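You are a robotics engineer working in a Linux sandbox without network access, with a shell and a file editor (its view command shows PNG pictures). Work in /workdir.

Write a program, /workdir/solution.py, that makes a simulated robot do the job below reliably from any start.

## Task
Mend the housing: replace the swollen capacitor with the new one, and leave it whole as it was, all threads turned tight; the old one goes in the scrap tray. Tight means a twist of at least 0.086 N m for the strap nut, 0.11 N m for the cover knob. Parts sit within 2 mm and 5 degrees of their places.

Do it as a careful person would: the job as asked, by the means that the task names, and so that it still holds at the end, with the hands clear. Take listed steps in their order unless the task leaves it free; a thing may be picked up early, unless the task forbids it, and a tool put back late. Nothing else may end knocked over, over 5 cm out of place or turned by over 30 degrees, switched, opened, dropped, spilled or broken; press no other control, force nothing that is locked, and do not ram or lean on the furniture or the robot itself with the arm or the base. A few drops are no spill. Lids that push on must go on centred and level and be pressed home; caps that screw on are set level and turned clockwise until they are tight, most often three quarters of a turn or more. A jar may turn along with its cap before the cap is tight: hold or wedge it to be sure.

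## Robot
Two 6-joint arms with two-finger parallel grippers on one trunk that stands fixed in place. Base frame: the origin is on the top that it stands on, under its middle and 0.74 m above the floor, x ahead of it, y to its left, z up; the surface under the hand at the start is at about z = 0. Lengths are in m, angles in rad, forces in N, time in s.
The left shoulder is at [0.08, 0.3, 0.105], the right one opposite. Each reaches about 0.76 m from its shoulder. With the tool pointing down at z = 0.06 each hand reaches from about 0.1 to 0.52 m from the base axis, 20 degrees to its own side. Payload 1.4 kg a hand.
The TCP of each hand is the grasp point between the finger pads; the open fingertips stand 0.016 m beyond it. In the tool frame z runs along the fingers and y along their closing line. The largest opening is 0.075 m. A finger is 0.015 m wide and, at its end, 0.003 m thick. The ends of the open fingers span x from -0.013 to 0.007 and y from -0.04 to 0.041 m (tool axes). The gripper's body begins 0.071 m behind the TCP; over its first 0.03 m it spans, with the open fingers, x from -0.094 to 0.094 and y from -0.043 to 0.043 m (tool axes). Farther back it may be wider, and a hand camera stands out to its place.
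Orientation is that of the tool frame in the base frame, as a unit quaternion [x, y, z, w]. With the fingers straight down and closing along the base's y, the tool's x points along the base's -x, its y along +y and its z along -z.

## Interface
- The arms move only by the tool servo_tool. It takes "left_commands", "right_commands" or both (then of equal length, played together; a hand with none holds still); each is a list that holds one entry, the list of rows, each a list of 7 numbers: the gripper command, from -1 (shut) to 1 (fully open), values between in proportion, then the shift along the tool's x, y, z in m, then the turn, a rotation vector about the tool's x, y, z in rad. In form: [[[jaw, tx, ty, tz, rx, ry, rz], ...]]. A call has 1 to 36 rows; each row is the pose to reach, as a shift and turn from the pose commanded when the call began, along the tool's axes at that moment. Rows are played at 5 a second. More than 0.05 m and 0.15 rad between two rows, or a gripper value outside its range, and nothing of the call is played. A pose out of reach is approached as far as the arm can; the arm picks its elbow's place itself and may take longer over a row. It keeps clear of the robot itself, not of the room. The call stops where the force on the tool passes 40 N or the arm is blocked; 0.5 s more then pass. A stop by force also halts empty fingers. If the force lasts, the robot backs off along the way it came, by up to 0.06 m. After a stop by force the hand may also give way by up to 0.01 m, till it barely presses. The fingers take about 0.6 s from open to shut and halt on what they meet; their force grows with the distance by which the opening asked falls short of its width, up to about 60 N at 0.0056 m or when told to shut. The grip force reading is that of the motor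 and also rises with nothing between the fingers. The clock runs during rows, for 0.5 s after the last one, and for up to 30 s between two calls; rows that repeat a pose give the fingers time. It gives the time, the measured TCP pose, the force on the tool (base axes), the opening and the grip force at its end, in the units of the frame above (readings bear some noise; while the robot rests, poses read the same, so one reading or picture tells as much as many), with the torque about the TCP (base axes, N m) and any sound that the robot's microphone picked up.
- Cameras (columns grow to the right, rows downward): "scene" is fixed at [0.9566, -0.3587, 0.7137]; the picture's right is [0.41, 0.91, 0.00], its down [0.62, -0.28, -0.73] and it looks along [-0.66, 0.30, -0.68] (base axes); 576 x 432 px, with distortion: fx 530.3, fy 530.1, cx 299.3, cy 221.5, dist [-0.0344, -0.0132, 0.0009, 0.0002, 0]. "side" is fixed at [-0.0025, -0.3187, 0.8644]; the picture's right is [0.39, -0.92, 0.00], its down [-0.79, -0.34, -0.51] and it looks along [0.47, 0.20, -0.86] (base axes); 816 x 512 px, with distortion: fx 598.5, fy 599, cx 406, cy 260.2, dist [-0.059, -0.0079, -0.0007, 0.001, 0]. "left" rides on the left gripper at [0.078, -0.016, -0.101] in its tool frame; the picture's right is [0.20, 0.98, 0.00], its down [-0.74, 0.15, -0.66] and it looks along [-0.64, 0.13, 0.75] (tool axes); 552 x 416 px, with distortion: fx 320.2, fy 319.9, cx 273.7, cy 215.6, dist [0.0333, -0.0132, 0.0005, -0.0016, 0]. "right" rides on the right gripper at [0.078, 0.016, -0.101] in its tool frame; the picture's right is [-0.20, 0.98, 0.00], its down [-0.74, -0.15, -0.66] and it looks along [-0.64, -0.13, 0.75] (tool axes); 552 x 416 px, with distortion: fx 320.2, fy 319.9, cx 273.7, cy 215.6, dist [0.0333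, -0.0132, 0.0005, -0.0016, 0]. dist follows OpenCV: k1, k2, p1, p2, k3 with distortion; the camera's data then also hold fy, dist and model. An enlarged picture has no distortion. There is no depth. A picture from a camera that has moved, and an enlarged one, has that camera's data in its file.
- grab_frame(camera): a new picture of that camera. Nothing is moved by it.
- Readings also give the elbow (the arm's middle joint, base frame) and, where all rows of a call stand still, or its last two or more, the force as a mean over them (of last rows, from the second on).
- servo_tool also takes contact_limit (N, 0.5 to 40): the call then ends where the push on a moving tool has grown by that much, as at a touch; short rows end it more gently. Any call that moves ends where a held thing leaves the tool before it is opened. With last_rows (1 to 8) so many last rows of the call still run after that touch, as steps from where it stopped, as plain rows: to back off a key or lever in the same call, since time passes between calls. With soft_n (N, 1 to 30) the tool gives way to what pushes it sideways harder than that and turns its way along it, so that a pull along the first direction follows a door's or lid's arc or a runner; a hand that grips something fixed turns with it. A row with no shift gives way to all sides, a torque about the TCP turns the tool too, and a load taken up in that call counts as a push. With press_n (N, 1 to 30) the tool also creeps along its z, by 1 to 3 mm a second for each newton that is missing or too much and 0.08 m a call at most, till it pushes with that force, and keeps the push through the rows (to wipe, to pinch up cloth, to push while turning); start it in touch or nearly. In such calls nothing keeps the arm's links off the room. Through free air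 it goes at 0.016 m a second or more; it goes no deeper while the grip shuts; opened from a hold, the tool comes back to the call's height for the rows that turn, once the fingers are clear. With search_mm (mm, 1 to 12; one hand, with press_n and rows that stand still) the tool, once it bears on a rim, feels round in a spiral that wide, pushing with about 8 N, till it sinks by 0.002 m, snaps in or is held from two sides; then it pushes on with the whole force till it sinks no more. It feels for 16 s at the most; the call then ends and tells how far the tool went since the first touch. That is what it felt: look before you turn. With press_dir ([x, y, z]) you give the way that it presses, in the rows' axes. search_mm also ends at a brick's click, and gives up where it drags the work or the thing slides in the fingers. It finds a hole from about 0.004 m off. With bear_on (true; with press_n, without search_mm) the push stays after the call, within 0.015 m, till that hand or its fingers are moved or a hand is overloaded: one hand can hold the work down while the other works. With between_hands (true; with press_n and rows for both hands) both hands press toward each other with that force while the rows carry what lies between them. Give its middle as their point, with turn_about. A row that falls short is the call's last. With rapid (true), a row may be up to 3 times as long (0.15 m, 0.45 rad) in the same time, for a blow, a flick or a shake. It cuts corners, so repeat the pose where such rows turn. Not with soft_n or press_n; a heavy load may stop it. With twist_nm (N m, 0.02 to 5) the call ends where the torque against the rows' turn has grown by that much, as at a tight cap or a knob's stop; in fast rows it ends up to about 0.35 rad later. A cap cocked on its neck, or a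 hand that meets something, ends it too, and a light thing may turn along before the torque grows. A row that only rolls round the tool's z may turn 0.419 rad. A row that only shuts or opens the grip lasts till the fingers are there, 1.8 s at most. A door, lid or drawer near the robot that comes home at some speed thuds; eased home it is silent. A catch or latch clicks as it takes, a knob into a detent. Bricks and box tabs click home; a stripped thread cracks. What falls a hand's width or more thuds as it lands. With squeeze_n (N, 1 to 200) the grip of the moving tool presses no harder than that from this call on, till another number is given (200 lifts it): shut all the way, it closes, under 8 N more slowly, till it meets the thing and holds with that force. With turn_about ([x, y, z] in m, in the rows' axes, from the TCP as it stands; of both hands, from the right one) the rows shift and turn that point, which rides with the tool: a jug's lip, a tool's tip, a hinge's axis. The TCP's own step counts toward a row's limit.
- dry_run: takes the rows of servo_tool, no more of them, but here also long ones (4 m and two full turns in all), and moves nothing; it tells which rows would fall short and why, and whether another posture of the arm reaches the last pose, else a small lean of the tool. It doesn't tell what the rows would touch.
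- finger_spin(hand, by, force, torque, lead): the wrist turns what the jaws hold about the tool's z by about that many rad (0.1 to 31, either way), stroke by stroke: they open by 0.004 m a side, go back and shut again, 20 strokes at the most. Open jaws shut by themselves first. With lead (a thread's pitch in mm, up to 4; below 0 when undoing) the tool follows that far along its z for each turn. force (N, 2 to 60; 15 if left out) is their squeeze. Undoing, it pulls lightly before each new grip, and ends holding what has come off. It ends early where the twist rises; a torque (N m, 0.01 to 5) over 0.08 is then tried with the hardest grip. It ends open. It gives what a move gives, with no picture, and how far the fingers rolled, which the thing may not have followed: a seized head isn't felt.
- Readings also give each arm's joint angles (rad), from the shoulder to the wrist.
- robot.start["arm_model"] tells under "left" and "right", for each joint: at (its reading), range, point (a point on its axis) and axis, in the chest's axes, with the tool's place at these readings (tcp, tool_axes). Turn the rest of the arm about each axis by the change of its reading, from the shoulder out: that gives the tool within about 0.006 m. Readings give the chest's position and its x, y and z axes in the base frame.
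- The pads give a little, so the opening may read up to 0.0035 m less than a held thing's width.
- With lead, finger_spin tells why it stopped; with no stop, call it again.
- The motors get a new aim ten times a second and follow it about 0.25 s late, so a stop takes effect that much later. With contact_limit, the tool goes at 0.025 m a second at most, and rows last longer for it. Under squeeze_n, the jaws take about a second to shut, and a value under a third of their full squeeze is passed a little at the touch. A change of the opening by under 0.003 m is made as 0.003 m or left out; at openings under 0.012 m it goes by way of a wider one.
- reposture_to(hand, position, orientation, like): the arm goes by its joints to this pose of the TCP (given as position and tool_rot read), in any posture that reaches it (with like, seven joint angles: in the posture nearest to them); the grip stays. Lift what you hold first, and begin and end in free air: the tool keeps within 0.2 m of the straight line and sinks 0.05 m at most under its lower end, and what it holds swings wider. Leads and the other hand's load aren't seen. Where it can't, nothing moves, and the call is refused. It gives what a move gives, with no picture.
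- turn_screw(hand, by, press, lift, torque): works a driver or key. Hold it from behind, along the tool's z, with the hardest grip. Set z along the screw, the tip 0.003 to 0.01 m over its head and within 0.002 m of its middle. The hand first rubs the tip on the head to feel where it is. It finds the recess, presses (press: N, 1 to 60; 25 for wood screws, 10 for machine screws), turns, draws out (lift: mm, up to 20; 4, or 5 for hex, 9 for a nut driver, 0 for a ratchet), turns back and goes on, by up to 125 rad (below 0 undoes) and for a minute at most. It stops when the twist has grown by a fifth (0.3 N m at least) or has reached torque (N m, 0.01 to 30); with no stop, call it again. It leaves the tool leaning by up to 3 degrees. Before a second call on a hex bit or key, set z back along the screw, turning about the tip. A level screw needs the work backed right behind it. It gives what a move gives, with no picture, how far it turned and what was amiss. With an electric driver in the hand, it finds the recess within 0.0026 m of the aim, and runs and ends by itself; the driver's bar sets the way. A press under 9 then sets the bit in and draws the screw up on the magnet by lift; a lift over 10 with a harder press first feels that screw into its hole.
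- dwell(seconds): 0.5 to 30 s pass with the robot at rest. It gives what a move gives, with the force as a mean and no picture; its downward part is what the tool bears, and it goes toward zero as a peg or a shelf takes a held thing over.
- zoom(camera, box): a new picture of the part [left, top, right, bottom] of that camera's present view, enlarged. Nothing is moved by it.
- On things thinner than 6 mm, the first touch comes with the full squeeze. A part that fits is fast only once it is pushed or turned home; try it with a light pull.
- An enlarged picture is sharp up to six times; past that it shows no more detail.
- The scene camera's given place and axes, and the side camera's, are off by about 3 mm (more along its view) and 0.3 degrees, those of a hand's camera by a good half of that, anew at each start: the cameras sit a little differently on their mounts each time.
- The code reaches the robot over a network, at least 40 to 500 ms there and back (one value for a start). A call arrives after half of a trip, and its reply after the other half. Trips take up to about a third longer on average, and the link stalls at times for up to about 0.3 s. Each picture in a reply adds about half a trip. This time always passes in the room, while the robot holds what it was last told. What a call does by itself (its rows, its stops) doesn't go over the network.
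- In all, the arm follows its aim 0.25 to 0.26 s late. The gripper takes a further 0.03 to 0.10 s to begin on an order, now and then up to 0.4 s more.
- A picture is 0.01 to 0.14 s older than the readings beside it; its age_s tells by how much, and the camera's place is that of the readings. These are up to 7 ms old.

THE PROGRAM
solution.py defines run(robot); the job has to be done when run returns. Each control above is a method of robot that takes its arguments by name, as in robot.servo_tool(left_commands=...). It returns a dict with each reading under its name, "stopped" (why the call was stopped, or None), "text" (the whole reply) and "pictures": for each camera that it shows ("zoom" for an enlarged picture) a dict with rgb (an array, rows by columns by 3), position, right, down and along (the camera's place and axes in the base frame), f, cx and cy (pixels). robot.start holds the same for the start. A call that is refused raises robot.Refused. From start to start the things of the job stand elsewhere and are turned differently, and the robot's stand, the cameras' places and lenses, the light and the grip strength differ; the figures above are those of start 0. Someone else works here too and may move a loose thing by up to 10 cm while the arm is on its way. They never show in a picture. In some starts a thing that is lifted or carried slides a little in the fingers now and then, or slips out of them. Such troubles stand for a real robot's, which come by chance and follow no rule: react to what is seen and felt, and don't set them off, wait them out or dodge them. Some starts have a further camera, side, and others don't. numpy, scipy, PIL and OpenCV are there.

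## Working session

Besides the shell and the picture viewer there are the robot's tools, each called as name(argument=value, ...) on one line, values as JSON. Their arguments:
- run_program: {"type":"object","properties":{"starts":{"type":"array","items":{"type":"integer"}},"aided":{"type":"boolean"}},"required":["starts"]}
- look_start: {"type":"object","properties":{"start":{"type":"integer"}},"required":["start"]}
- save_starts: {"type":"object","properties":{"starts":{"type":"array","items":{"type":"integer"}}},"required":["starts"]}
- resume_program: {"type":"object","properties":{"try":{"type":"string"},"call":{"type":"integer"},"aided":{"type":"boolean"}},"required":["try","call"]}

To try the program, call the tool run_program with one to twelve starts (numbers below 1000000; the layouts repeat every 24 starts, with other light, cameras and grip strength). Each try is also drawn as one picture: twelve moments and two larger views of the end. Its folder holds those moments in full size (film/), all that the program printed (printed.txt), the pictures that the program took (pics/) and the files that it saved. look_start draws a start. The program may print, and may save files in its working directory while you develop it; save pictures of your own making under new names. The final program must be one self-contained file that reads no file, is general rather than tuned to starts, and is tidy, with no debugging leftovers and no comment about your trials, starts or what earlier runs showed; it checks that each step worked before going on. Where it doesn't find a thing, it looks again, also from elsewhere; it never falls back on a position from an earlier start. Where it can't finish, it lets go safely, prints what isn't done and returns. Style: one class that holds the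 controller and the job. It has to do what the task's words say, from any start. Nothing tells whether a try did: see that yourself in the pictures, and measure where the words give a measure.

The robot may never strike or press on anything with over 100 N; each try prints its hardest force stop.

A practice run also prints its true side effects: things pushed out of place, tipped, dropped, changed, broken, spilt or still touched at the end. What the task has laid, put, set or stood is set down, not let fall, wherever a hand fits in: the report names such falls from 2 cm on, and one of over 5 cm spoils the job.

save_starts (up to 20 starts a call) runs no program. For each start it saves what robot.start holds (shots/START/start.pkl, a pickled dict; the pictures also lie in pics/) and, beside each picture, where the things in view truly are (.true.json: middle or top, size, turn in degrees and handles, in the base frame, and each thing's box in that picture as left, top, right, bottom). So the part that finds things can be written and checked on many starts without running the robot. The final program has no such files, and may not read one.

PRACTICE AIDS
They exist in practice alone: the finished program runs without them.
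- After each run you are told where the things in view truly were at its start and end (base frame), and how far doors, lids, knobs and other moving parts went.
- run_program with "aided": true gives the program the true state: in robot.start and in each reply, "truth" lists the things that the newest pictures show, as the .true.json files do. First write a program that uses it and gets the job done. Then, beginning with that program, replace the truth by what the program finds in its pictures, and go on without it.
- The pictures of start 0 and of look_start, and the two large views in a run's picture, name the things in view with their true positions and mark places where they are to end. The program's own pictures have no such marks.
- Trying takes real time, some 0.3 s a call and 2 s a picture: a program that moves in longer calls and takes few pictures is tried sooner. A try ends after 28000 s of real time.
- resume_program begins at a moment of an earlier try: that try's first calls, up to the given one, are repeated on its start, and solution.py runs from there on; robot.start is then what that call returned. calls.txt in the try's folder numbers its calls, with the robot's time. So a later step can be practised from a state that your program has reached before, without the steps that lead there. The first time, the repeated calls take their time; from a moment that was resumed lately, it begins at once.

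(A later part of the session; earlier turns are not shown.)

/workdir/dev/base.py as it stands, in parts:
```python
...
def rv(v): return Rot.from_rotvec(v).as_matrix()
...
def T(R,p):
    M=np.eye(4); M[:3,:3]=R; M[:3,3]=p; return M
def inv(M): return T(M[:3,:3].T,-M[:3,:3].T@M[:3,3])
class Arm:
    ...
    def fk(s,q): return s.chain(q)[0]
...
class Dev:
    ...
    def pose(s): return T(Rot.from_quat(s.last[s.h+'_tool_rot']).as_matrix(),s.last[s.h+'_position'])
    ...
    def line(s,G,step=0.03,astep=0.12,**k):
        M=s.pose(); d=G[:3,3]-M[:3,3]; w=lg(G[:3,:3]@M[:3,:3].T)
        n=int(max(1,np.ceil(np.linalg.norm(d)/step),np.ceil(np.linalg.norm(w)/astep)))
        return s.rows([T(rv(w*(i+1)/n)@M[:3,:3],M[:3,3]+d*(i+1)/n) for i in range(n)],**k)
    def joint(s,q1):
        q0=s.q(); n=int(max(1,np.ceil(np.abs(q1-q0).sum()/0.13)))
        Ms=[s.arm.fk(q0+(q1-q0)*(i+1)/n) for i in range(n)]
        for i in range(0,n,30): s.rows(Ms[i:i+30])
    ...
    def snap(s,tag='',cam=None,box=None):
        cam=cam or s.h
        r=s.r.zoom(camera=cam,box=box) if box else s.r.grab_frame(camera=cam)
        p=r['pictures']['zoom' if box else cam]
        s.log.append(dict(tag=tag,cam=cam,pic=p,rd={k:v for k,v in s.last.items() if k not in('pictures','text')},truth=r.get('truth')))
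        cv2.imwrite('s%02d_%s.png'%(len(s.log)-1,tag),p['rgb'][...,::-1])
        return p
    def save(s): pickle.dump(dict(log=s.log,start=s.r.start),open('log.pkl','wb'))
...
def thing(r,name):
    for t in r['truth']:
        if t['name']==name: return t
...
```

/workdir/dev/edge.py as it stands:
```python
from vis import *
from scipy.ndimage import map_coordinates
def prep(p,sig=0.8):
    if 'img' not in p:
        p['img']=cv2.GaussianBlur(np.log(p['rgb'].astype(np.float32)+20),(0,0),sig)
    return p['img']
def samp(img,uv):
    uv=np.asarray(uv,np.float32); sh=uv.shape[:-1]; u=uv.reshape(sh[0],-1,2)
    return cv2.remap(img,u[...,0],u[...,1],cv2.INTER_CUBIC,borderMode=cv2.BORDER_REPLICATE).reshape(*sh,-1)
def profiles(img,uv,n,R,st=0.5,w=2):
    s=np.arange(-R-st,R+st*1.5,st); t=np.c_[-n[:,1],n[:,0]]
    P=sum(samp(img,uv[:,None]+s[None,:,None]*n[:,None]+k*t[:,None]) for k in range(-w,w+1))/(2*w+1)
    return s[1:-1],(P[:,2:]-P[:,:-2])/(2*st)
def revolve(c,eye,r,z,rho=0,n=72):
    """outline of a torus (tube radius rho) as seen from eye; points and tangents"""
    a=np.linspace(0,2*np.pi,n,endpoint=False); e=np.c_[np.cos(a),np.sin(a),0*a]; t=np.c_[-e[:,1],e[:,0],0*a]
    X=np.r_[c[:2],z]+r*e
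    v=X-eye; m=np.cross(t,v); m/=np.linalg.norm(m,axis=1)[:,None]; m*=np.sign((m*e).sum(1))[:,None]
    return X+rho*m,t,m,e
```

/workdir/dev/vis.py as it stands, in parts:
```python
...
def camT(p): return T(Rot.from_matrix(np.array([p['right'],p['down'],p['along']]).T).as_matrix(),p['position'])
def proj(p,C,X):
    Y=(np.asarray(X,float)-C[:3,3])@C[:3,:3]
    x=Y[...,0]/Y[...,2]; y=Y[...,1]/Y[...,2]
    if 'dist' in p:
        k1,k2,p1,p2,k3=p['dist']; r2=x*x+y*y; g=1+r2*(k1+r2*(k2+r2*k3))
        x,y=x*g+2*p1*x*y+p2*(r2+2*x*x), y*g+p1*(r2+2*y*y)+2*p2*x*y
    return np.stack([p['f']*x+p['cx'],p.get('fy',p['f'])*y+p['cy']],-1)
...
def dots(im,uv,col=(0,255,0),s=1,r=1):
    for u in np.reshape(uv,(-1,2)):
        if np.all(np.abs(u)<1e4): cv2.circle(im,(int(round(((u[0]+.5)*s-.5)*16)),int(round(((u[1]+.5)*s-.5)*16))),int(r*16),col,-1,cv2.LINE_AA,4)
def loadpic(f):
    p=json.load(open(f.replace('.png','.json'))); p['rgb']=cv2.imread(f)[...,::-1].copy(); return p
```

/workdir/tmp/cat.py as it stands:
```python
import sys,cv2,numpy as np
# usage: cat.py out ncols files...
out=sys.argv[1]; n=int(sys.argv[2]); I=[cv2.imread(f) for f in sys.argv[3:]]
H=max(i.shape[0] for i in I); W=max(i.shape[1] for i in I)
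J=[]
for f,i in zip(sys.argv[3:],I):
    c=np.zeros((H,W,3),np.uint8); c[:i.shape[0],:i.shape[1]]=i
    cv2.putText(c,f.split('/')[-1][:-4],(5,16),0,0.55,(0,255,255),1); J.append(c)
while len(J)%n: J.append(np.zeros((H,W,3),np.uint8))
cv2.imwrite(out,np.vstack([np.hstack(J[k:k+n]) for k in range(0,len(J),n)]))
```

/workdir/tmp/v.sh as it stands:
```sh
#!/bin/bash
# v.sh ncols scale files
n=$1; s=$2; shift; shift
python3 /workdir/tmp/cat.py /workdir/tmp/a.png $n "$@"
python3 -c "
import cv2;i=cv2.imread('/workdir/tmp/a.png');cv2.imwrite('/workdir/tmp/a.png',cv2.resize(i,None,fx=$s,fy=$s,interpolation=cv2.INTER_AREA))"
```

View /workdir/tmp/a.png

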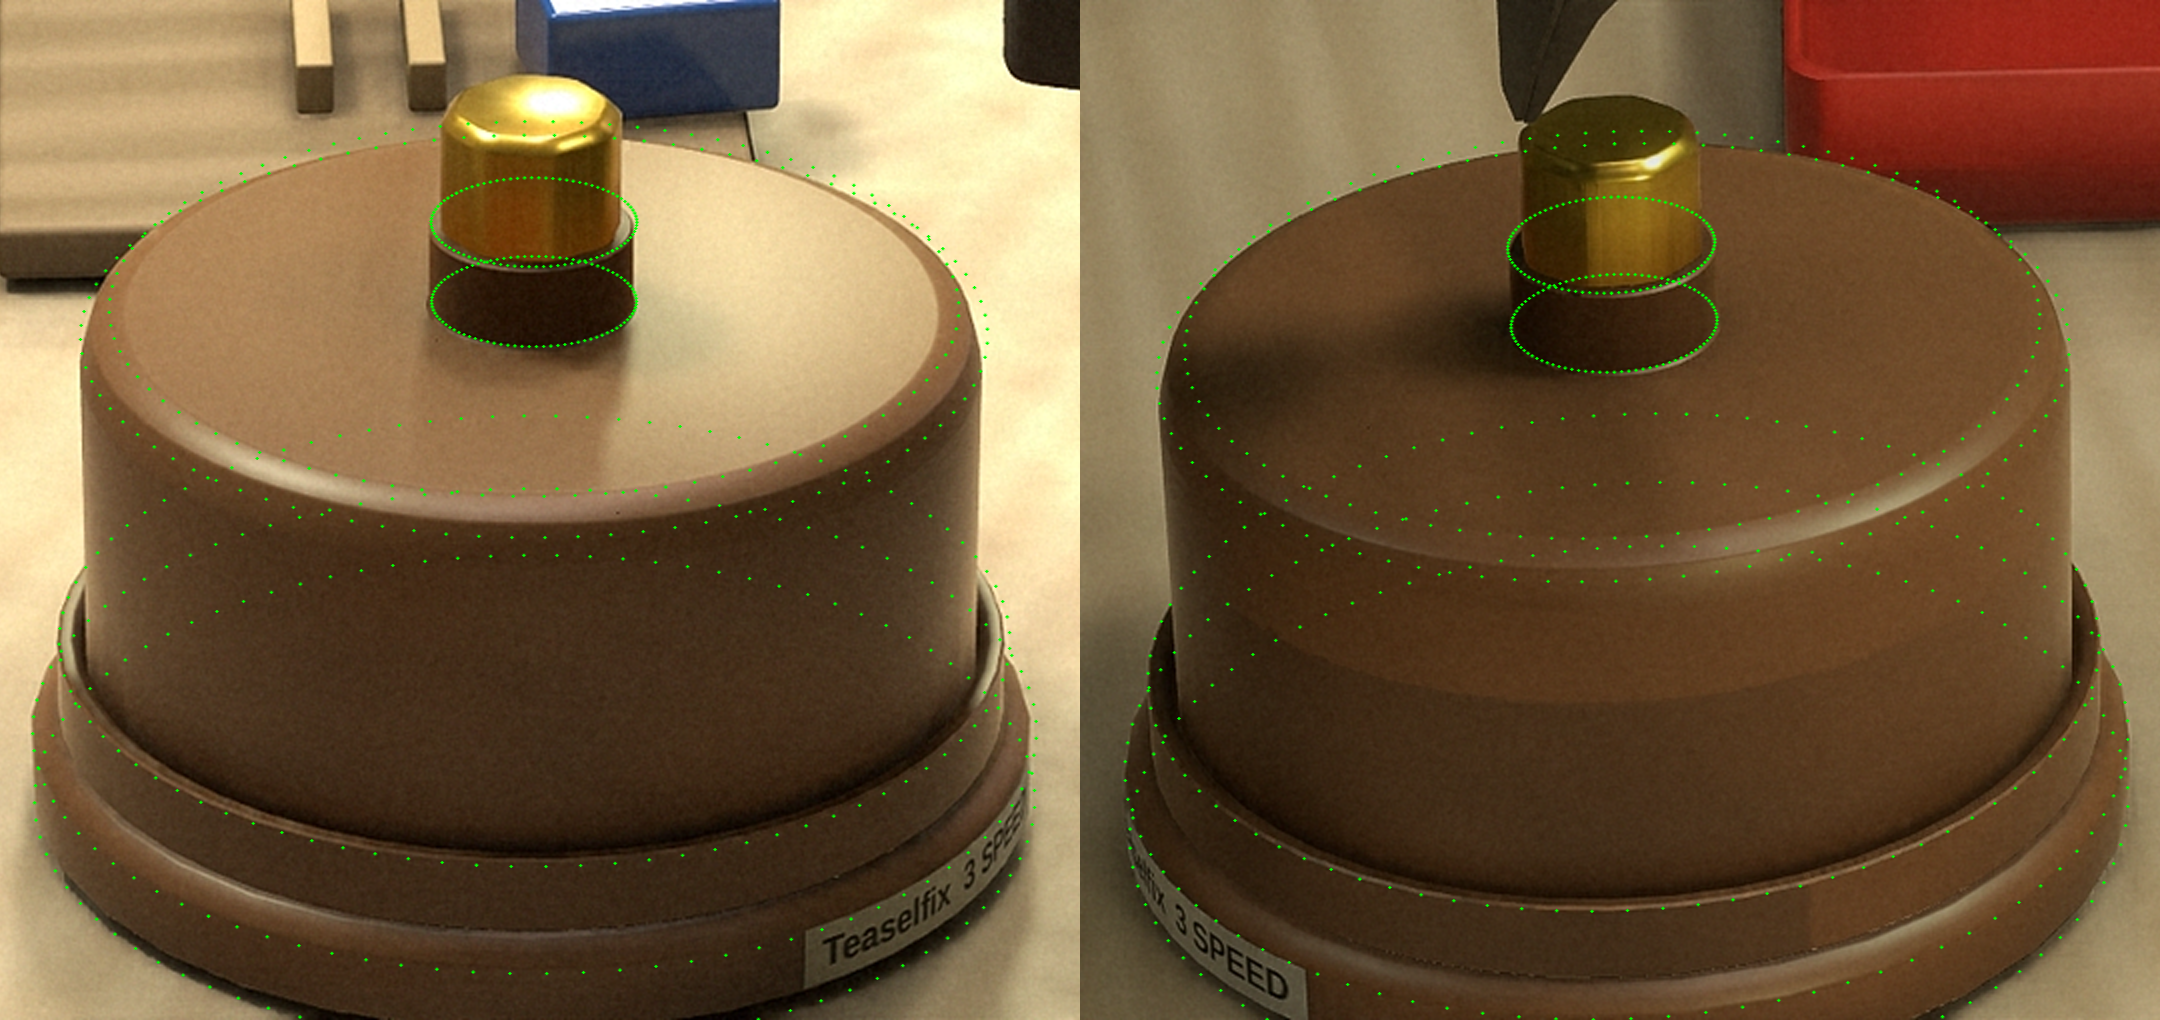

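```bash
cd /workdir; cat > tmp/o5.py <<'E'
import sys; sys.path.insert(0,'dev')
from edge import *
from scipy.sparse import lil_matrix
names=['r0','z0','rho','rw','rb','zb','rs','zs','rhos','rr','zr','rboss','zboss']
S0=np.array([.056,.070,.006,.062,.07,0.0,.066,.012,.004,.066,.025,.014,.076])
def model(S,eye):
    """points, tangents, outward normals, kind ; housing at origin"""
    c=np.zeros(2); out=[]
    r0,z0,rho,rw,rb,zb,rs,zs,rhos,rr,zr,rbo,zbo=S
    for k,(r,z,q,n) in enumerate(((r0,z0,rho,96),(rb,zb,0,96),(rs,zs,rhos,96),(rr,zr,0,96),(rbo,zbo,0,32))):
        X,t,m,e=revolve(c,eye,r,z,q,n); out.append((X,t,m,e,np.full(n,k)))
    d=np.linalg.norm(eye[:2]); a=np.arctan2(eye[1],eye[0]); b=np.arccos(min(1,rw/d))
    for s in (1,-1):
        e=np.array([np.cos(a+s*b),np.sin(a+s*b),0]); zz=np.linspace(.03,.066,8)
        out.append((rw*e+zz[:,None]*[0,0,1],np.tile([0,0,1.],(8,1)),np.tile(e,(8,1)),np.tile(e,(8,1)),np.full(8,5)))
    return [np.concatenate(x) for x in zip(*out)]
def hidden(X,eye,cyls):
    h=np.zeros(len(X),bool); d=eye-X
    for r,z0,z1 in cyls:
        t0=np.maximum((z0-X[:,2])/d[:,2],0); t1=(z1-X[:,2])/d[:,2]
        t=np.clip(-(X[:,:2]*d[:,:2]).sum(1)/(d[:,:2]**2).sum(1),t0,np.maximum(t1,t0))
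        h|=(t1>t0)&(np.linalg.norm(X[:,:2]+t[:,None]*d[:,:2],axis=1)<r)
    return h
def fingermask(h):
    m=np.zeros((416,552),np.uint8)
    for poly in ([(165,165),(205,165),(225,416),(0,416),(40,310)],[(345,135),(385,135),(552,270),(552,416),(380,416)],[(0,340),(552,340),(552,416),(0,416)]):
        P=np.array(poly)
        if h=='left': P[:,0]=548-P[:,0]
        cv2.fillPoly(m,[P.astype(np.int32)],1)
    m[:4]=1; m[:,:4]=1; m[:,-4:]=1
    return m
def move(C,x):  # perturb the camera about the housing origin
    return T(rv(x[3:]),x[:3])@C
def measure(p,C,S,R,mask):
    eye=C[:3,3]; X,t,m,e,k=model(S,eye)
    vis=~hidden(X,eye,[(.0612,.0,.072),(.057,0,.0755),(.016,.08,.108),(.0655,0,.0245),(.069,0.001,.012)])
    facing=(e*(eye-X)).sum(1)/np.linalg.norm(eye-X,axis=1)
    vis&=np.where(k==0,m[:,2]>0.05,True)&np.where(k==1,facing>0.05,True)&np.where(k==2,m[:,2]>0.05,True)&np.where(k==4,facing>0.1,True)
    uv=proj(p,C,X); tt=proj(p,C,X+1e-4*t)-uv; n=np.c_[-tt[:,1],tt[:,0]]; n/=np.linalg.norm(n,axis=1)[:,None]
    n*=np.sign((n*(proj(p,C,X+1e-4*m)-uv)).sum(1))[:,None]
    ii=np.round(uv).astype(int); vis&=(ii[:,0]>=0)&(ii[:,0]<552)&(ii[:,1]>=0)&(ii[:,1]<416)
    vis[vis]&=mask[ii[vis,1],ii[vis,0]]==0
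    idx=np.where(vis)[0]
    s,g=profiles(prep(p),uv[idx],n[idx],R)
    g=g.mean(2); kk=k[idx]
    sc=np.where((kk==3)[:,None],np.abs(g),g)
    j=np.clip(sc.argmax(1),1,len(s)-2); I=np.arange(len(j)); a,b,c=sc[I,j-1],sc[I,j],sc[I,j+1]
    off=s[j]+0.5*np.clip(0.5*(a-c)/np.minimum(a-2*b+c,-1e-6),-1,1)
    ok=(b>0.04)&(kk!=3)
    return idx[ok],n[idx][ok],(uv[idx]+off[:,None]*n[idx])[ok],kk[ok]
def resid(p,C,S,M):
    X=model(S,C[:3,3])[0][M[0]]; return ((proj(p,C,X)-M[2])*M[1]).sum(1)
if __name__=='__main__':
  V=[]
  for run,H,h in (('005_start16',[0.376,-0.137],'right'),('005_start40',[0.376,-0.137],'right'),('005_start4',[0.337,0.157],'left')):
    for l in pickle.load(open(f'runs/{run}/log.pkl','rb'))['log']:
        p=l['pic']; C=camT(p); C[:2,3]-=H
        V.append(dict(p=p,C0=C,x=np.zeros(6),mask=fingermask(h),run=run,rd=l['rd'],h=h,H=H))
  S=S0.copy(); sig=np.array([.01]*3+[.1]*3)
  for v in V:
    for R in (20,14,8,4,3):
        M=measure(v['p'],move(v['C0'],v['x']),S,R,v['mask'])
        sg=sig if R<10 else np.array([.01]*3+[.002]*3)
        v['x']=least_squares(lambda x:np.r_[resid(v['p'],move(v['C0'],x),S,M),x/sg],v['x'],loss='cauchy',f_scale=R/5,x_scale=sig).x
  for it in range(4):
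    for v in V: v['M']=measure(v['p'],move(v['C0'],v['x']),S,2.5,v['mask'])
    for k in range(3):
        n=len(S)+6*len(V); A=np.zeros((n,n)); b=np.zeros(n); allr=[]
        for i,v in enumerate(V):
            f=lambda y:resid(v['p'],move(v['C0'],y[len(S):]),y[:len(S)],v['M']); y=np.r_[S,v['x']]; r=f(y)
            Jm=np.array([(f(y+1e-6*e)-r)/1e-6 for e in np.eye(len(y))]).T; w=1/(1+(r/0.4)**2)/0.3**2
            id=np.r_[np.arange(len(S)),len(S)+6*i+np.arange(6)]
            A[np.ix_(id,id)]+=Jm.T@(Jm*w[:,None]); b[id]-=Jm.T@(r*w); allr.append(r)
            A[id[-6:],id[-6:]]+=1/sig**2; b[id[-6:]]-=v['x']/sig**2
        ss=np.full(len(S),0.001); ss[[3,12]]=1e-6
        A[range(len(S)),range(len(S))]+=1/ss**2; b[:len(S)]-=(S-S0)/ss**2
        d=np.linalg.solve(A,b); S+=d[:len(S)]
        for i,v in enumerate(V): v['x']+=d[len(S)+6*i:][:6]
    print(dict(zip(names,np.round(S*1000,2).tolist())),np.median(np.abs(np.concatenate(allr))))
  for v in V:
    C=move(v['C0'],v['x']); M=T(Rot.from_quat(v['rd'][v['h']+'_tool_rot']).as_matrix(),np.array(v['rd'][v['h']+'_position'])-np.r_[v['H'],0])
    M2=move(M,v['x'])
    print(v['run'],np.round(v['rd'][v['h']+'_joint angles'],2)[J],len(v['M'][0]),'dTCP',np.round((M2-M)[:3,3]*1000,1),'rot',np.round(np.degrees(v['x'][3:]),2))
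  ims=[]
  for v in (V[0],V[39],V[50]):
    im=cv2.resize(v['p']['rgb'],None,fx=2.5,fy=2.5,interpolation=cv2.INTER_CUBIC); C=move(v['C0'],v['x'])
    dots(im,proj(v['p'],C,model(S,C[:3,3])[0][v['M'][0]]),s=2.5); dots(im,v['M'][2],(255,0,0),s=2.5); ims.append(im[:700,380:1050])
  cv2.imwrite('tmp/a.png',np.hstack(ims)[...,::-1])
  for v in V: v['p'].pop('img')
  pickle.dump((V,S),open('tmp/fit5.pkl','wb'))
E
time python3 tmp/o5.py
```

```text
{'r0': 54.14, 'z0': 69.13, 'rho': 8.04, 'rw': 62.0, 'rb': 69.77, 'zb': 0.13, 'rs': 64.91, 'zs': 11.75, 'rhos': 5.22, 'rr': 66.0, 'zr': 25.0, 'rboss': 13.71, 'zboss': 76.0} 0.227859194267924
{'r0': 51.51, 'z0': 69.45, 'rho': 9.51, 'rw': 62.0, 'rb': 68.54, 'zb': 0.29, 'rs': 64.92, 'zs': 12.83, 'rhos': 3.94, 'rr': 66.0, 'zr': 25.0, 'rboss': 13.33, 'zboss': 76.0} 0.550111244645672
{'r0': 53.51, 'z0': 72.27, 'rho': 6.42, 'rw': 62.0, 'rb': 70.0, 'zb': 0.0, 'rs': 64.83, 'zs': 15.02, 'rhos': 3.39, 'rr': 66.0, 'zr': 25.0, 'rboss': 13.34, 'zboss': 76.0} 0.28412401909704305
{'r0': 53.2, 'z0': 71.55, 'rho': 6.85, 'rw': 62.0, 'rb': 69.32, 'zb': 0.08, 'rs': 64.52, 'zs': 15.35, 'rhos': 3.58, 'rr': 66.0, 'zr': 25.0, 'rboss': 13.45, 'zboss': 76.0} 0.23293306020042673
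005_start16 [ 0.46  0.11  1.57  1.32  1.57 -0.07] 102 dTCP [ 3.3 -4.9 -0.6] rot [-1.26 -0.69  6.88]
005_start16 [0.49 0.35 1.21 1.52 1.58 0.05] 70 dTCP [12.3  1.6 -5.1] rot [-2.67  1.6  11.09]
005_start16 [ 0.48  0.26  1.3   1.51  1.57 -0.06] 96 dTCP [ 6.5  2.6 -6.2] rot [-1.33 -0.12  2.89]
005_start16 [ 0.53  0.01  1.74  1.08  1.59 -0.03] 74 dTCP [-0.3  4.4 -2. ] rot [-1.56 -1.26 -4.55]
005_start16 [ 0.47  0.3   1.22  1.51  1.57 -0.57] 78 dTCP [ 2.6  5.4 -5.3] rot [-1.54 -0.37  0.05]
005_start16 [ 0.44  0.34  1.27  1.5   1.57 -1.09] 72 dTCP [ 1.1  4.3 -6.9] rot [ 0.08 -0.18  0.98]
005_start16 [ 0.55  0.3   1.39  1.38  1.57 -1.34] 72 dTCP [ 1.9  1.5 -5.6] rot [ 0.24 -0.54 -0.57]
005_start16 [ 0.58  0.29  1.32  1.5   1.57 -1.38] 82 dTCP [ 2.4  5.5 -4.7] rot [-1.06 -0.28 -3.26]
005_start16 [ 0.53  0.38  1.17  1.5   1.58 -0.95] 76 dTCP [ 3.3  4.5 -4.6] rot [-1.55 -0.15  0.61]
005_start16 [ 0.47  0.4   1.25  1.48  1.57 -0.56] 73 dTCP [ 3.4  3.8 -4.1] rot [-1.19 -0.14  0.55]
005_start16 [ 0.46  0.27  1.3   1.32  1.57 -0.06] 60 dTCP [ 2.6  0.5 -4.5] rot [-1.79 -0.8   0.05]
005_start16 [ 0.48 -0.    1.62  1.2   1.57 -0.01] 90 dTCP [-3.3  6.7 -0.9] rot [-2.25 -1.02 -6.24]
005_start16 [0.53 0.18 1.41 1.24 1.59 0.08] 64 dTCP [ 4.9  0.3 -5.1] rot [-1.98 -1.41 -3.14]
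005_start16 [0.47 0.3  1.38 1.37 1.57 0.4 ] 70 dTCP [ 4.5  2.5 -8.8] rot [-1.15 -1.88 -7.82]
005_start16 [0.48 0.37 1.27 1.5  1.57 1.1 ] 70 dTCP [ 3.  -2.6 -7.3] rot [-1.85 -0.79  2.6 ]
005_start16 [0.51 0.29 1.37 1.4  1.57 1.46] 99 dTCP [-3.7 -1.5 -1.9] rot [-1.86 -0.14  6.63]
005_start16 [0.36 0.28 1.4  1.38 1.56 1.48] 79 dTCP [-1.4 -1.7 -5.2] rot [-1.46 -0.23  1.94]
005_start16 [0.41 0.19 1.52 1.3  1.56 0.88] 81 dTCP [ 1.8 -0.1 -6. ] rot [-1.45 -0.89 -2.45]
005_start16 [0.48 0.4  1.23 1.5  1.57 0.41] 73 dTCP [ 0.1  3.6 -0.9] rot [-3.11 -0.76  0.77]
005_start16 [ 0.49  0.09  1.66  1.18  1.57 -0.05] 87 dTCP [-1.6  6.2 -2.4] rot [-1.27 -0.9  -7.09]
005_start16 [ 0.46  0.21  1.27  1.44  1.57 -0.03] 85 dTCP [ 4.5 -0.4 -6.3] rot [-1.49 -1.19  5.9 ]
005_start16 [ 0.49  0.21  1.46  1.28  1.57 -0.04] 81 dTCP [ 1.9  2.4 -5.5] rot [-1.26 -1.56 -5.13]
005_start16 [0.51 0.23 1.48 1.21 1.58 0.08] 81 dTCP [ 3.7  0.5 -5. ] rot [-1.41 -1.78 -4.87]
005_start16 [ 0.48  0.22  1.28  1.39  1.58 -0.05] 74 dTCP [ 0.  -6.3 -1.5] rot [-0.75 -2.2  13.29]
005_start40 [ 0.45  0.11  1.56  1.33  1.56 -0.07] 104 dTCP [  4.3 -11.8   3. ] rot [-1.46 -1.05 10.64]
005_start40 [0.49 0.35 1.22 1.52 1.57 0.04] 82 dTCP [ 2.5 -2.5  7.7] rot [-3.08  1.02  6.48]
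005_start40 [ 0.48  0.26  1.3   1.52  1.57 -0.06] 95 dTCP [ 2.  -0.5 -4.6] rot [-0.96 -1.35  1.5 ]
005_start40 [ 0.52  0.01  1.74  1.09  1.58 -0.04] 71 dTCP [-0.6 -8.6  1.4] rot [-1.57 -1.56  5.93]
005_start40 [ 0.47  0.3   1.22  1.51  1.57 -0.57] 78 dTCP [ 6.3  4.  -2.5] rot [-2.08 -0.28  5.99]
005_start40 [ 0.44  0.34  1.26  1.5   1.57 -1.1 ] 75 dTCP [-4.3  3.6 -4.7] rot [-0.2  -0.63 -4.56]
005_start40 [ 0.56  0.3   1.39  1.38  1.58 -1.34] 71 dTCP [ 2.2  1.4 -2.5] rot [ 0.3  -0.63 -1.35]
005_start40 [ 0.59  0.3   1.32  1.51  1.58 -1.38] 85 dTCP [ 3.5  4.2 -1.1] rot [-0.9  -0.36  2.43]
005_start40 [ 0.53  0.38  1.17  1.5   1.57 -0.95] 76 dTCP [ 3.4  3.4 -2.2] rot [-1.23 -0.42  2.97]
005_start40 [ 0.47  0.4   1.24  1.48  1.57 -0.56] 65 dTCP [3.8 0.5 8.9] rot [-3.48  2.19  0.09]
005_start40 [ 0.46  0.27  1.29  1.32  1.57 -0.05] 60 dTCP [ 0.4 -2.9 -0.9] rot [-1.91 -0.86  0.07]
005_start40 [ 0.49  0.    1.61  1.22  1.57 -0.  ] 90 dTCP [-1.1 -9.2  1.9] rot [-2.35 -1.9   7.54]
005_start40 [0.53 0.18 1.41 1.24 1.59 0.08] 64 dTCP [ 1.  -3.1 -1.1] rot [-2.15 -1.42 -1.23]
005_start40 [0.47 0.3  1.38 1.36 1.57 0.4 ] 72 dTCP [ 0.8 -1.2 -5.6] rot [-1.78 -2.12 -2.17]
005_start40 [0.48 0.37 1.26 1.51 1.57 1.09] 68 dTCP [-0.4 -6.3 -4.2] rot [-1.73 -0.4   4.64]
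005_start40 [0.51 0.29 1.36 1.4  1.57 1.47] 65 dTCP [-9.1 -8.9 -6.8] rot [-2.75 -1.29 10.46]
005_start40 [0.36 0.28 1.39 1.38 1.56 1.48] 71 dTCP [-10.9  -1.4   2.3] rot [-0.15 -2.37 -9.26]
005_start40 [0.41 0.19 1.52 1.3  1.56 0.89] 76 dTCP [-2.1 -5.9 -6.7] rot [-1.77 -2.13  3.03]
005_start40 [0.48 0.4  1.23 1.5  1.57 0.41] 65 dTCP [-2.4  0.7  3.8] rot [-3.98 -0.18  3.13]
005_start40 [ 0.5   0.08  1.67  1.18  1.58 -0.05] 91 dTCP [-1.9 -5.1  2.4] rot [-1.38 -1.19  2.41]
005_start40 [ 0.46  0.21  1.28  1.44  1.57 -0.02] 85 dTCP [ 6.6 -5.1 -2.8] rot [-1.87 -0.95 12.62]
005_start40 [ 0.48  0.21  1.46  1.28  1.57 -0.04] 82 dTCP [ 2.8 -5.6 -2.7] rot [-1.4  -1.77  7.24]
005_start40 [0.5  0.23 1.48 1.21 1.58 0.08] 84 dTCP [ 1.8 -2.4 -2.4] rot [-1.63 -1.76 -4.62]
005_start40 [ 0.48  0.21  1.28  1.39  1.57 -0.04] 64 dTCP [ 3.6  1.3 -6.7] rot [-2.11 -0.61 -3.73]
005_start4 [ 0.54 -0.01  1.7   1.32  1.58  0.11] 100 dTCP [ 1.4  6.3 -0.3] rot [1.57 1.08 1.05]
005_start4 [ 0.47  0.14  1.47  1.46  1.57 -0.04] 75 dTCP [ 6.7  6.8 -3.3] rot [ 1.09  1.17 -3.49]
005_start4 [0.48 0.08 1.52 1.48 1.57 0.08] 69 dTCP [ 7.3  8.1 -4.3] rot [ 0.8   1.27 -1.57]
005_start4 [ 0.45 -0.19  1.92  1.11  1.57  0.06] 85 dTCP [-3.8  1.2 -1.6] rot [1.22 0.76 5.9 ]
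005_start4 [0.44 0.1  1.46 1.47 1.57 0.54] 77 dTCP [ 3.5  8.7 -4.1] rot [ 0.99  0.81 -1.18]
005_start4 [0.48 0.18 1.46 1.46 1.57 1.06] 72 dTCP [ 4.2 10.2 -3.9] rot [1.21 1.56 0.74]
005_start4 [0.53 0.12 1.48 1.51 1.57 1.48] 68 dTCP [ 0.5 16.7 -4.3] rot [ 1.05  1.6  -6.03]
005_start4 [0.38 0.1  1.63 1.34 1.57 1.31] 73 dTCP [ 1.   6.6 -3.5] rot [1.56 1.35 2.17]
005_start4 [0.42 0.17 1.48 1.48 1.57 0.92] 76 dTCP [ 4.4  8.7 -2.8] rot [ 1.21  1.46 -0.95]
005_start4 [0.43 0.3  1.27 1.48 1.57 0.45] 67 dTCP [ 3.9  7.  -3.2] rot [ 1.34  1.71 -0.02]
005_start4 [0.47 0.22 1.48 1.4  1.57 0.06] 77 dTCP [ 4.7  6.1 -2.6] rot [ 1.03  1.26 -0.11]
005_start4 [0.47 0.1  1.5  1.28 1.57 0.04] 61 dTCP [ 2.8  5.6 -4.1] rot [ 1.37  1.13 -0.27]
005_start4 [0.5  0.2  1.4  1.5  1.57 0.11] 79 dTCP [ 5.6  8.3 -3.5] rot [ 1.    0.78 -3.57]
005_start4 [ 0.47  0.    1.6   1.4   1.57 -0.5 ] 81 dTCP [ 4.9  5.7 -6.4] rot [ 0.27  0.42 -2.84]
005_start4 [ 0.57  0.05  1.56  1.4   1.58 -0.93] 78 dTCP [ 2.8  3.  -4. ] rot [1.28 1.38 2.04]
005_start4 [ 0.45  0.1   1.64  1.31  1.57 -1.43] 83 dTCP [ 3.4  1.5 -5.2] rot [-0.39  1.91 -2.32]
005_start4 [ 0.44  0.19  1.5   1.45  1.57 -1.63] 97 dTCP [-3.8  7.   2. ] rot [1.65 2.01 7.33]
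005_start4 [ 0.43  0.06  1.63  1.37  1.57 -0.97] 81 dTCP [-2.6  2.3 -5.7] rot [-0.33  0.86  4.09]
005_start4 [ 0.53  0.23  1.44  1.38  1.57 -0.54] 78 dTCP [ 4.4  3.6 -2.3] rot [ 1.23  1.18 -5.21]
005_start4 [ 0.53 -0.07  1.79  1.12  1.59  0.1 ] 78 dTCP [ 1.8  7.6 -4.7] rot [ 0.69 -0.11 -0.92]
005_start4 [0.46 0.18 1.51 1.42 1.57 0.08] 71 dTCP [ 5.4  5.4 -2.6] rot [ 0.94  1.09 -0.05]
005_start4 [ 0.5  -0.09  1.83  1.18  1.57  0.09] 90 dTCP [ 3.3 12.1 -1.3] rot [ 1.32  0.73 -4.55]
005_start4 [0.48 0.05 1.46 1.42 1.57 0.01] 87 dTCP [ 4.3  6.5 -5.2] rot [ 0.92  1.04 -2.38]
005_start4 [0.5  0.05 1.64 1.27 1.58 0.08] 79 dTCP [ 3.6  9.7 -4.4] rot [ 0.53  0.07 -3.51]
real	0m27.370s
user	0m27.157s
sys	0m0.316s
```

View /workdir/tmp/a.png

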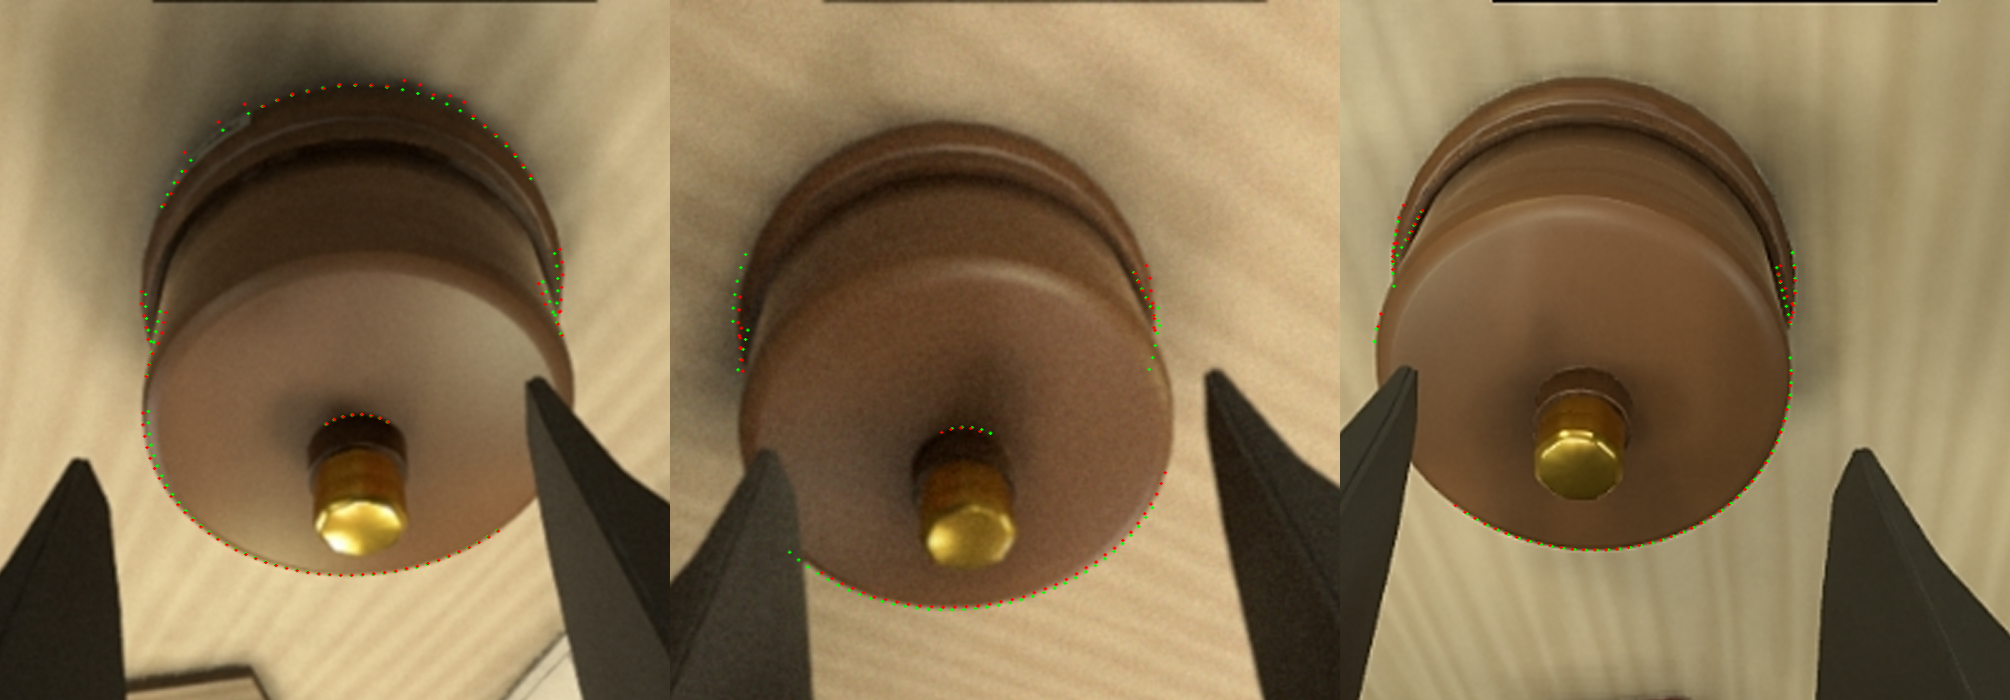

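```bash
cd /workdir; cat > dev/exp4.py <<'E'
def run(robot):
    H=np.array(thing(robot.start,'brown switch housing')['centre']); H[2]=0
    Lf=thing(robot.start,'switch housing leaflet'); L=np.array(Lf['centre'])
    h='right' if H[1]<0 else 'left'; sg=1 if h=='right' else -1
    D=Dev(robot,h); a=D.arm
    E=inv(D.pose())@T(np.array([robot.start['pictures'][h][k] for k in('right','down','along')]).T,robot.start['pictures'][h]['position'])
    rs=np.random.RandomState(2)
    M=D.pose(); M[2,3]=0.148; D.line(M)
    Q=[]
    while len(Q)<45:
        q=rs.uniform([-0.3,-0.4,0.8,0.3,0.9,-2],[0.9,0.9,2.3,1.5,2.3,2])
        G=a.fk(q); C=G@E
        if not(0.15<G[2,3]<0.3) or C[2,3]<0.17 or sg*(G[1,3]-L[1])>-0.22 or sg*(C[1,3]-L[1])>-0.2 or np.hypot(*C[:2,3])<0.22: continue
        d=np.array([L[0],L[1]-sg*0.05,0.07])-C[:3,3]; d=C[:3,:3].T@d/np.linalg.norm(d)
        if d[2]<0.85 or d[1]>0.15: continue
        Q.append(q)
    while Q:
        i=np.argmin([np.abs(q-D.q()).sum() for q in Q]); q=Q.pop(i)
        D.joint(q); D.last=robot.dwell(seconds=0.5); D.snap('v')
    D.save()
E
cat dev/base.py dev/exp4.py > solution.py
```

```text
(no output)
```

run_program(starts=[16,40,64,4], aided=true)

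```text
start 16: the program ran to its end; ended at 153 s after 136 calls; force stops 0; side effects: none; picture: runs/008_start16/film.png
truly, at the start (base frame, m): brown switch housing middle [0.376, -0.137, 0.049], turned -17.0 degrees; housing cover middle [0.376, -0.137, 0.052], turned -17.0 degrees; new capacitor middle [0.67, -0.077, 0.021], turned 40.0 degrees; cover knob middle [0.376, -0.137, 0.097], turned -17.0 degrees; scrap top [0.13, -0.075, 0.004], turned -9.0 degrees; switch housing leaflet middle [0.406, 0.135, 0.133], turned 8.0 degrees; scrap tray middle [0.13, -0.075, 0.015], turned -9.0 degrees; spares board middle [0.692, -0.102, 0.01], turned 36.0 degrees
truly, at the end (base frame, m): brown switch housing middle [0.376, -0.137, 0.049], turned -17.0 degrees; housing cover middle [0.376, -0.137, 0.052], turned -17.0 degrees; new capacitor middle [0.67, -0.077, 0.021], turned 40.0 degrees; cover knob middle [0.376, -0.137, 0.097], turned -17.0 degrees; scrap top [0.13, -0.075, 0.004], turned -9.0 degrees; switch housing leaflet middle [0.406, 0.135, 0.133], turned 8.0 degrees; spares board middle [0.692, -0.102, 0.01], turned 36.0 degrees

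start 40: the program ran to its end; ended at 186 s after 136 calls; force stops 0; side effects: none; picture: runs/008_start40/film.png
truly, at the start (base frame, m): brown switch housing middle [0.376, -0.137, 0.049], turned -17.0 degrees; housing cover middle [0.376, -0.137, 0.052], turned -17.0 degrees; new capacitor middle [0.67, -0.077, 0.021], turned 40.0 degrees; cover knob middle [0.376, -0.137, 0.097], turned -17.0 degrees; scrap top [0.13, -0.075, 0.004], turned -9.0 degrees; switch housing leaflet middle [0.406, 0.135, 0.133], turned 8.0 degrees; scrap tray middle [0.13, -0.075, 0.015], turned -9.0 degrees; spares board middle [0.692, -0.102, 0.01], turned 36.0 degrees
truly, at the end (base frame, m): brown switch housing middle [0.376, -0.137, 0.049], turned -17.0 degrees; housing cover middle [0.376, -0.137, 0.052], turned -17.0 degrees; new capacitor middle [0.67, -0.077, 0.021], turned 40.0 degrees; cover knob middle [0.376, -0.137, 0.097], turned -17.0 degrees; scrap top [0.13, -0.075, 0.004], turned -9.0 degrees; switch housing leaflet middle [0.406, 0.135, 0.133], turned 8.0 degrees; spares board middle [0.692, -0.102, 0.01], turned 36.0 degrees; scrap tray middle [0.13, -0.075, 0.015], turned -9.0 degrees

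start 64: the program ran to its end; ended at 204 s after 136 calls; force stops 0; side effects: none; picture: runs/008_start64/film.png
truly, at the start (base frame, m): brown switch housing middle [0.376, -0.137, 0.049], turned -17.0 degrees; housing cover middle [0.376, -0.137, 0.052], turned -17.0 degrees; new capacitor middle [0.67, -0.077, 0.021], turned 40.0 degrees; cover knob middle [0.376, -0.137, 0.097], turned -17.0 degrees; scrap top [0.13, -0.075, 0.004], turned -9.0 degrees; switch housing leaflet middle [0.406, 0.135, 0.133], turned 8.0 degrees; scrap tray middle [0.13, -0.075, 0.015], turned -9.0 degrees; spares board middle [0.692, -0.102, 0.01], turned 36.0 degrees
truly, at the end (base frame, m): brown switch housing middle [0.376, -0.137, 0.049], turned -17.0 degrees; housing cover middle [0.376, -0.137, 0.052], turned -17.0 degrees; new capacitor middle [0.67, -0.077, 0.021], turned 40.0 degrees; cover knob middle [0.376, -0.137, 0.097], turned -17.0 degrees; scrap top [0.13, -0.075, 0.004], turned -9.0 degrees; switch housing leaflet middle [0.406, 0.135, 0.133], turned 8.0 degrees; spares board middle [0.692, -0.102, 0.01], turned 36.0 degrees; scrap tray middle [0.13, -0.075, 0.015], turned -9.0 degrees

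start 4: the program ran to its end; ended at 167 s after 136 calls; force stops 0; side effects: none; picture: runs/008_start4/film.png
truly, at the start (base frame, m): brown switch housing middle [0.337, 0.157, 0.049], turned -173.0 degrees; housing cover middle [0.337, 0.157, 0.052], turned -173.0 degrees; new capacitor middle [0.192, 0.096, 0.021], turned -38.0 degrees; cover knob middle [0.337, 0.157, 0.097], turned -173.0 degrees; scrap top [0.648, 0.101, 0.004], turned -180.0 degrees; switch housing leaflet middle [0.464, -0.147, 0.133], turned 168.0 degrees; spares board middle [0.147, 0.115, 0.01], turned -168.0 degrees; scrap tray middle [0.648, 0.101, 0.015], turned -180.0 degrees
truly, at the end (base frame, m): brown switch housing middle [0.337, 0.157, 0.049], turned -173.0 degrees; housing cover middle [0.337, 0.157, 0.052], turned -173.0 degrees; new capacitor middle [0.192, 0.096, 0.021], turned -38.0 degrees; cover knob middle [0.337, 0.157, 0.097], turned -173.0 degrees; scrap top [0.648, 0.101, 0.004], turned -180.0 degrees; switch housing leaflet middle [0.464, -0.147, 0.133], turned 168.0 degrees; spares board middle [0.147, 0.115, 0.01], turned -168.0 degrees; scrap tray middle [0.648, 0.101, 0.015], turned -180.0 degrees
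```

```bash
cd /workdir; tmp/v.sh 6 0.5 runs/008_start64/s[0-4][0369]_*.png
```

```text
(no output)
```

View /workdir/tmp/a.png

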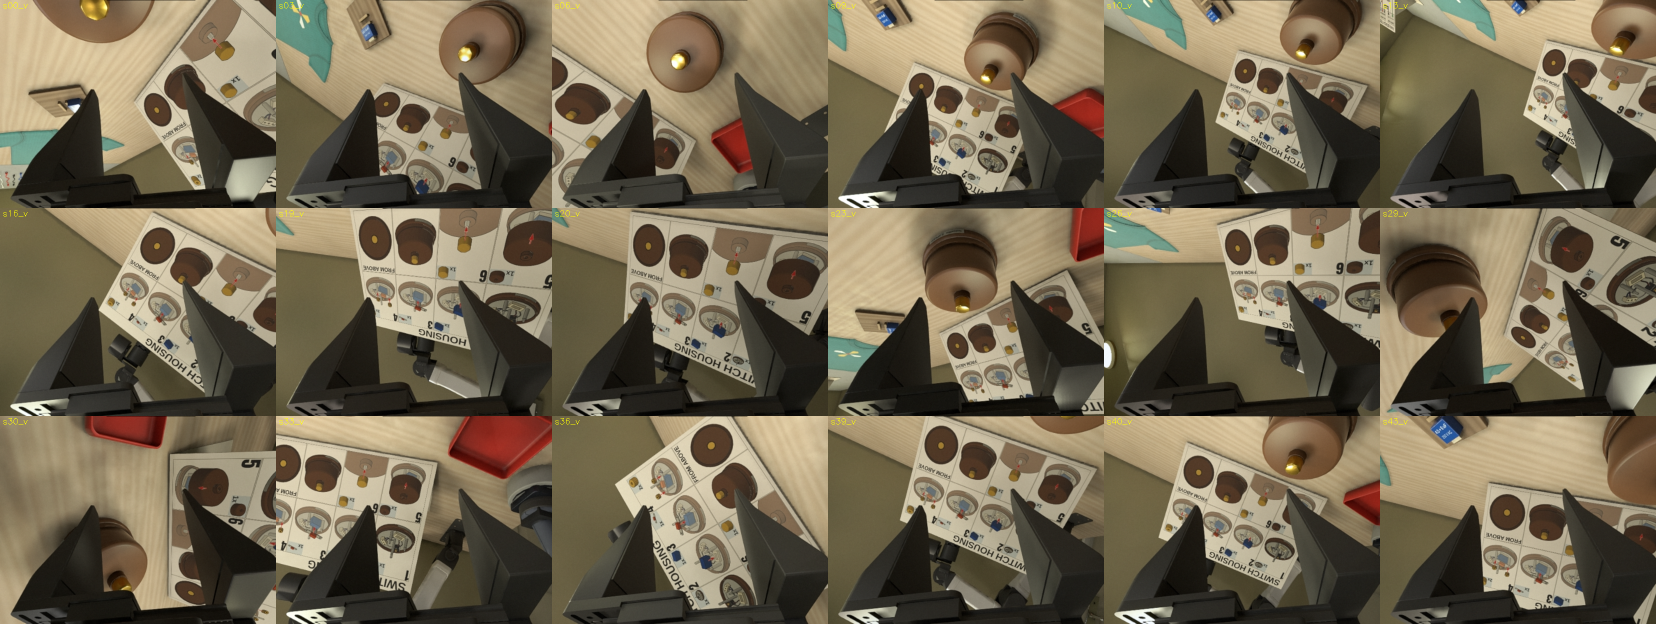

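```bash
cd /workdir; cat > tmp/o6.py <<'E'
import sys; sys.path.insert(0,'dev')
from edge import *
p=loadpic('runs/003_start16/pics/001_zoom.png'); print(p['rgb'].shape,p['f'])
g=cv2.cvtColor(p['rgb'],cv2.COLOR_RGB2GRAY)
cv2.imwrite('tmp/a.png',cv2.resize(p['rgb'],None,fx=2,fy=2,interpolation=cv2.INTER_CUBIC)[...,::-1])
E
python3 tmp/o6.py
```

```text
(435, 576, 3) 745.0
```

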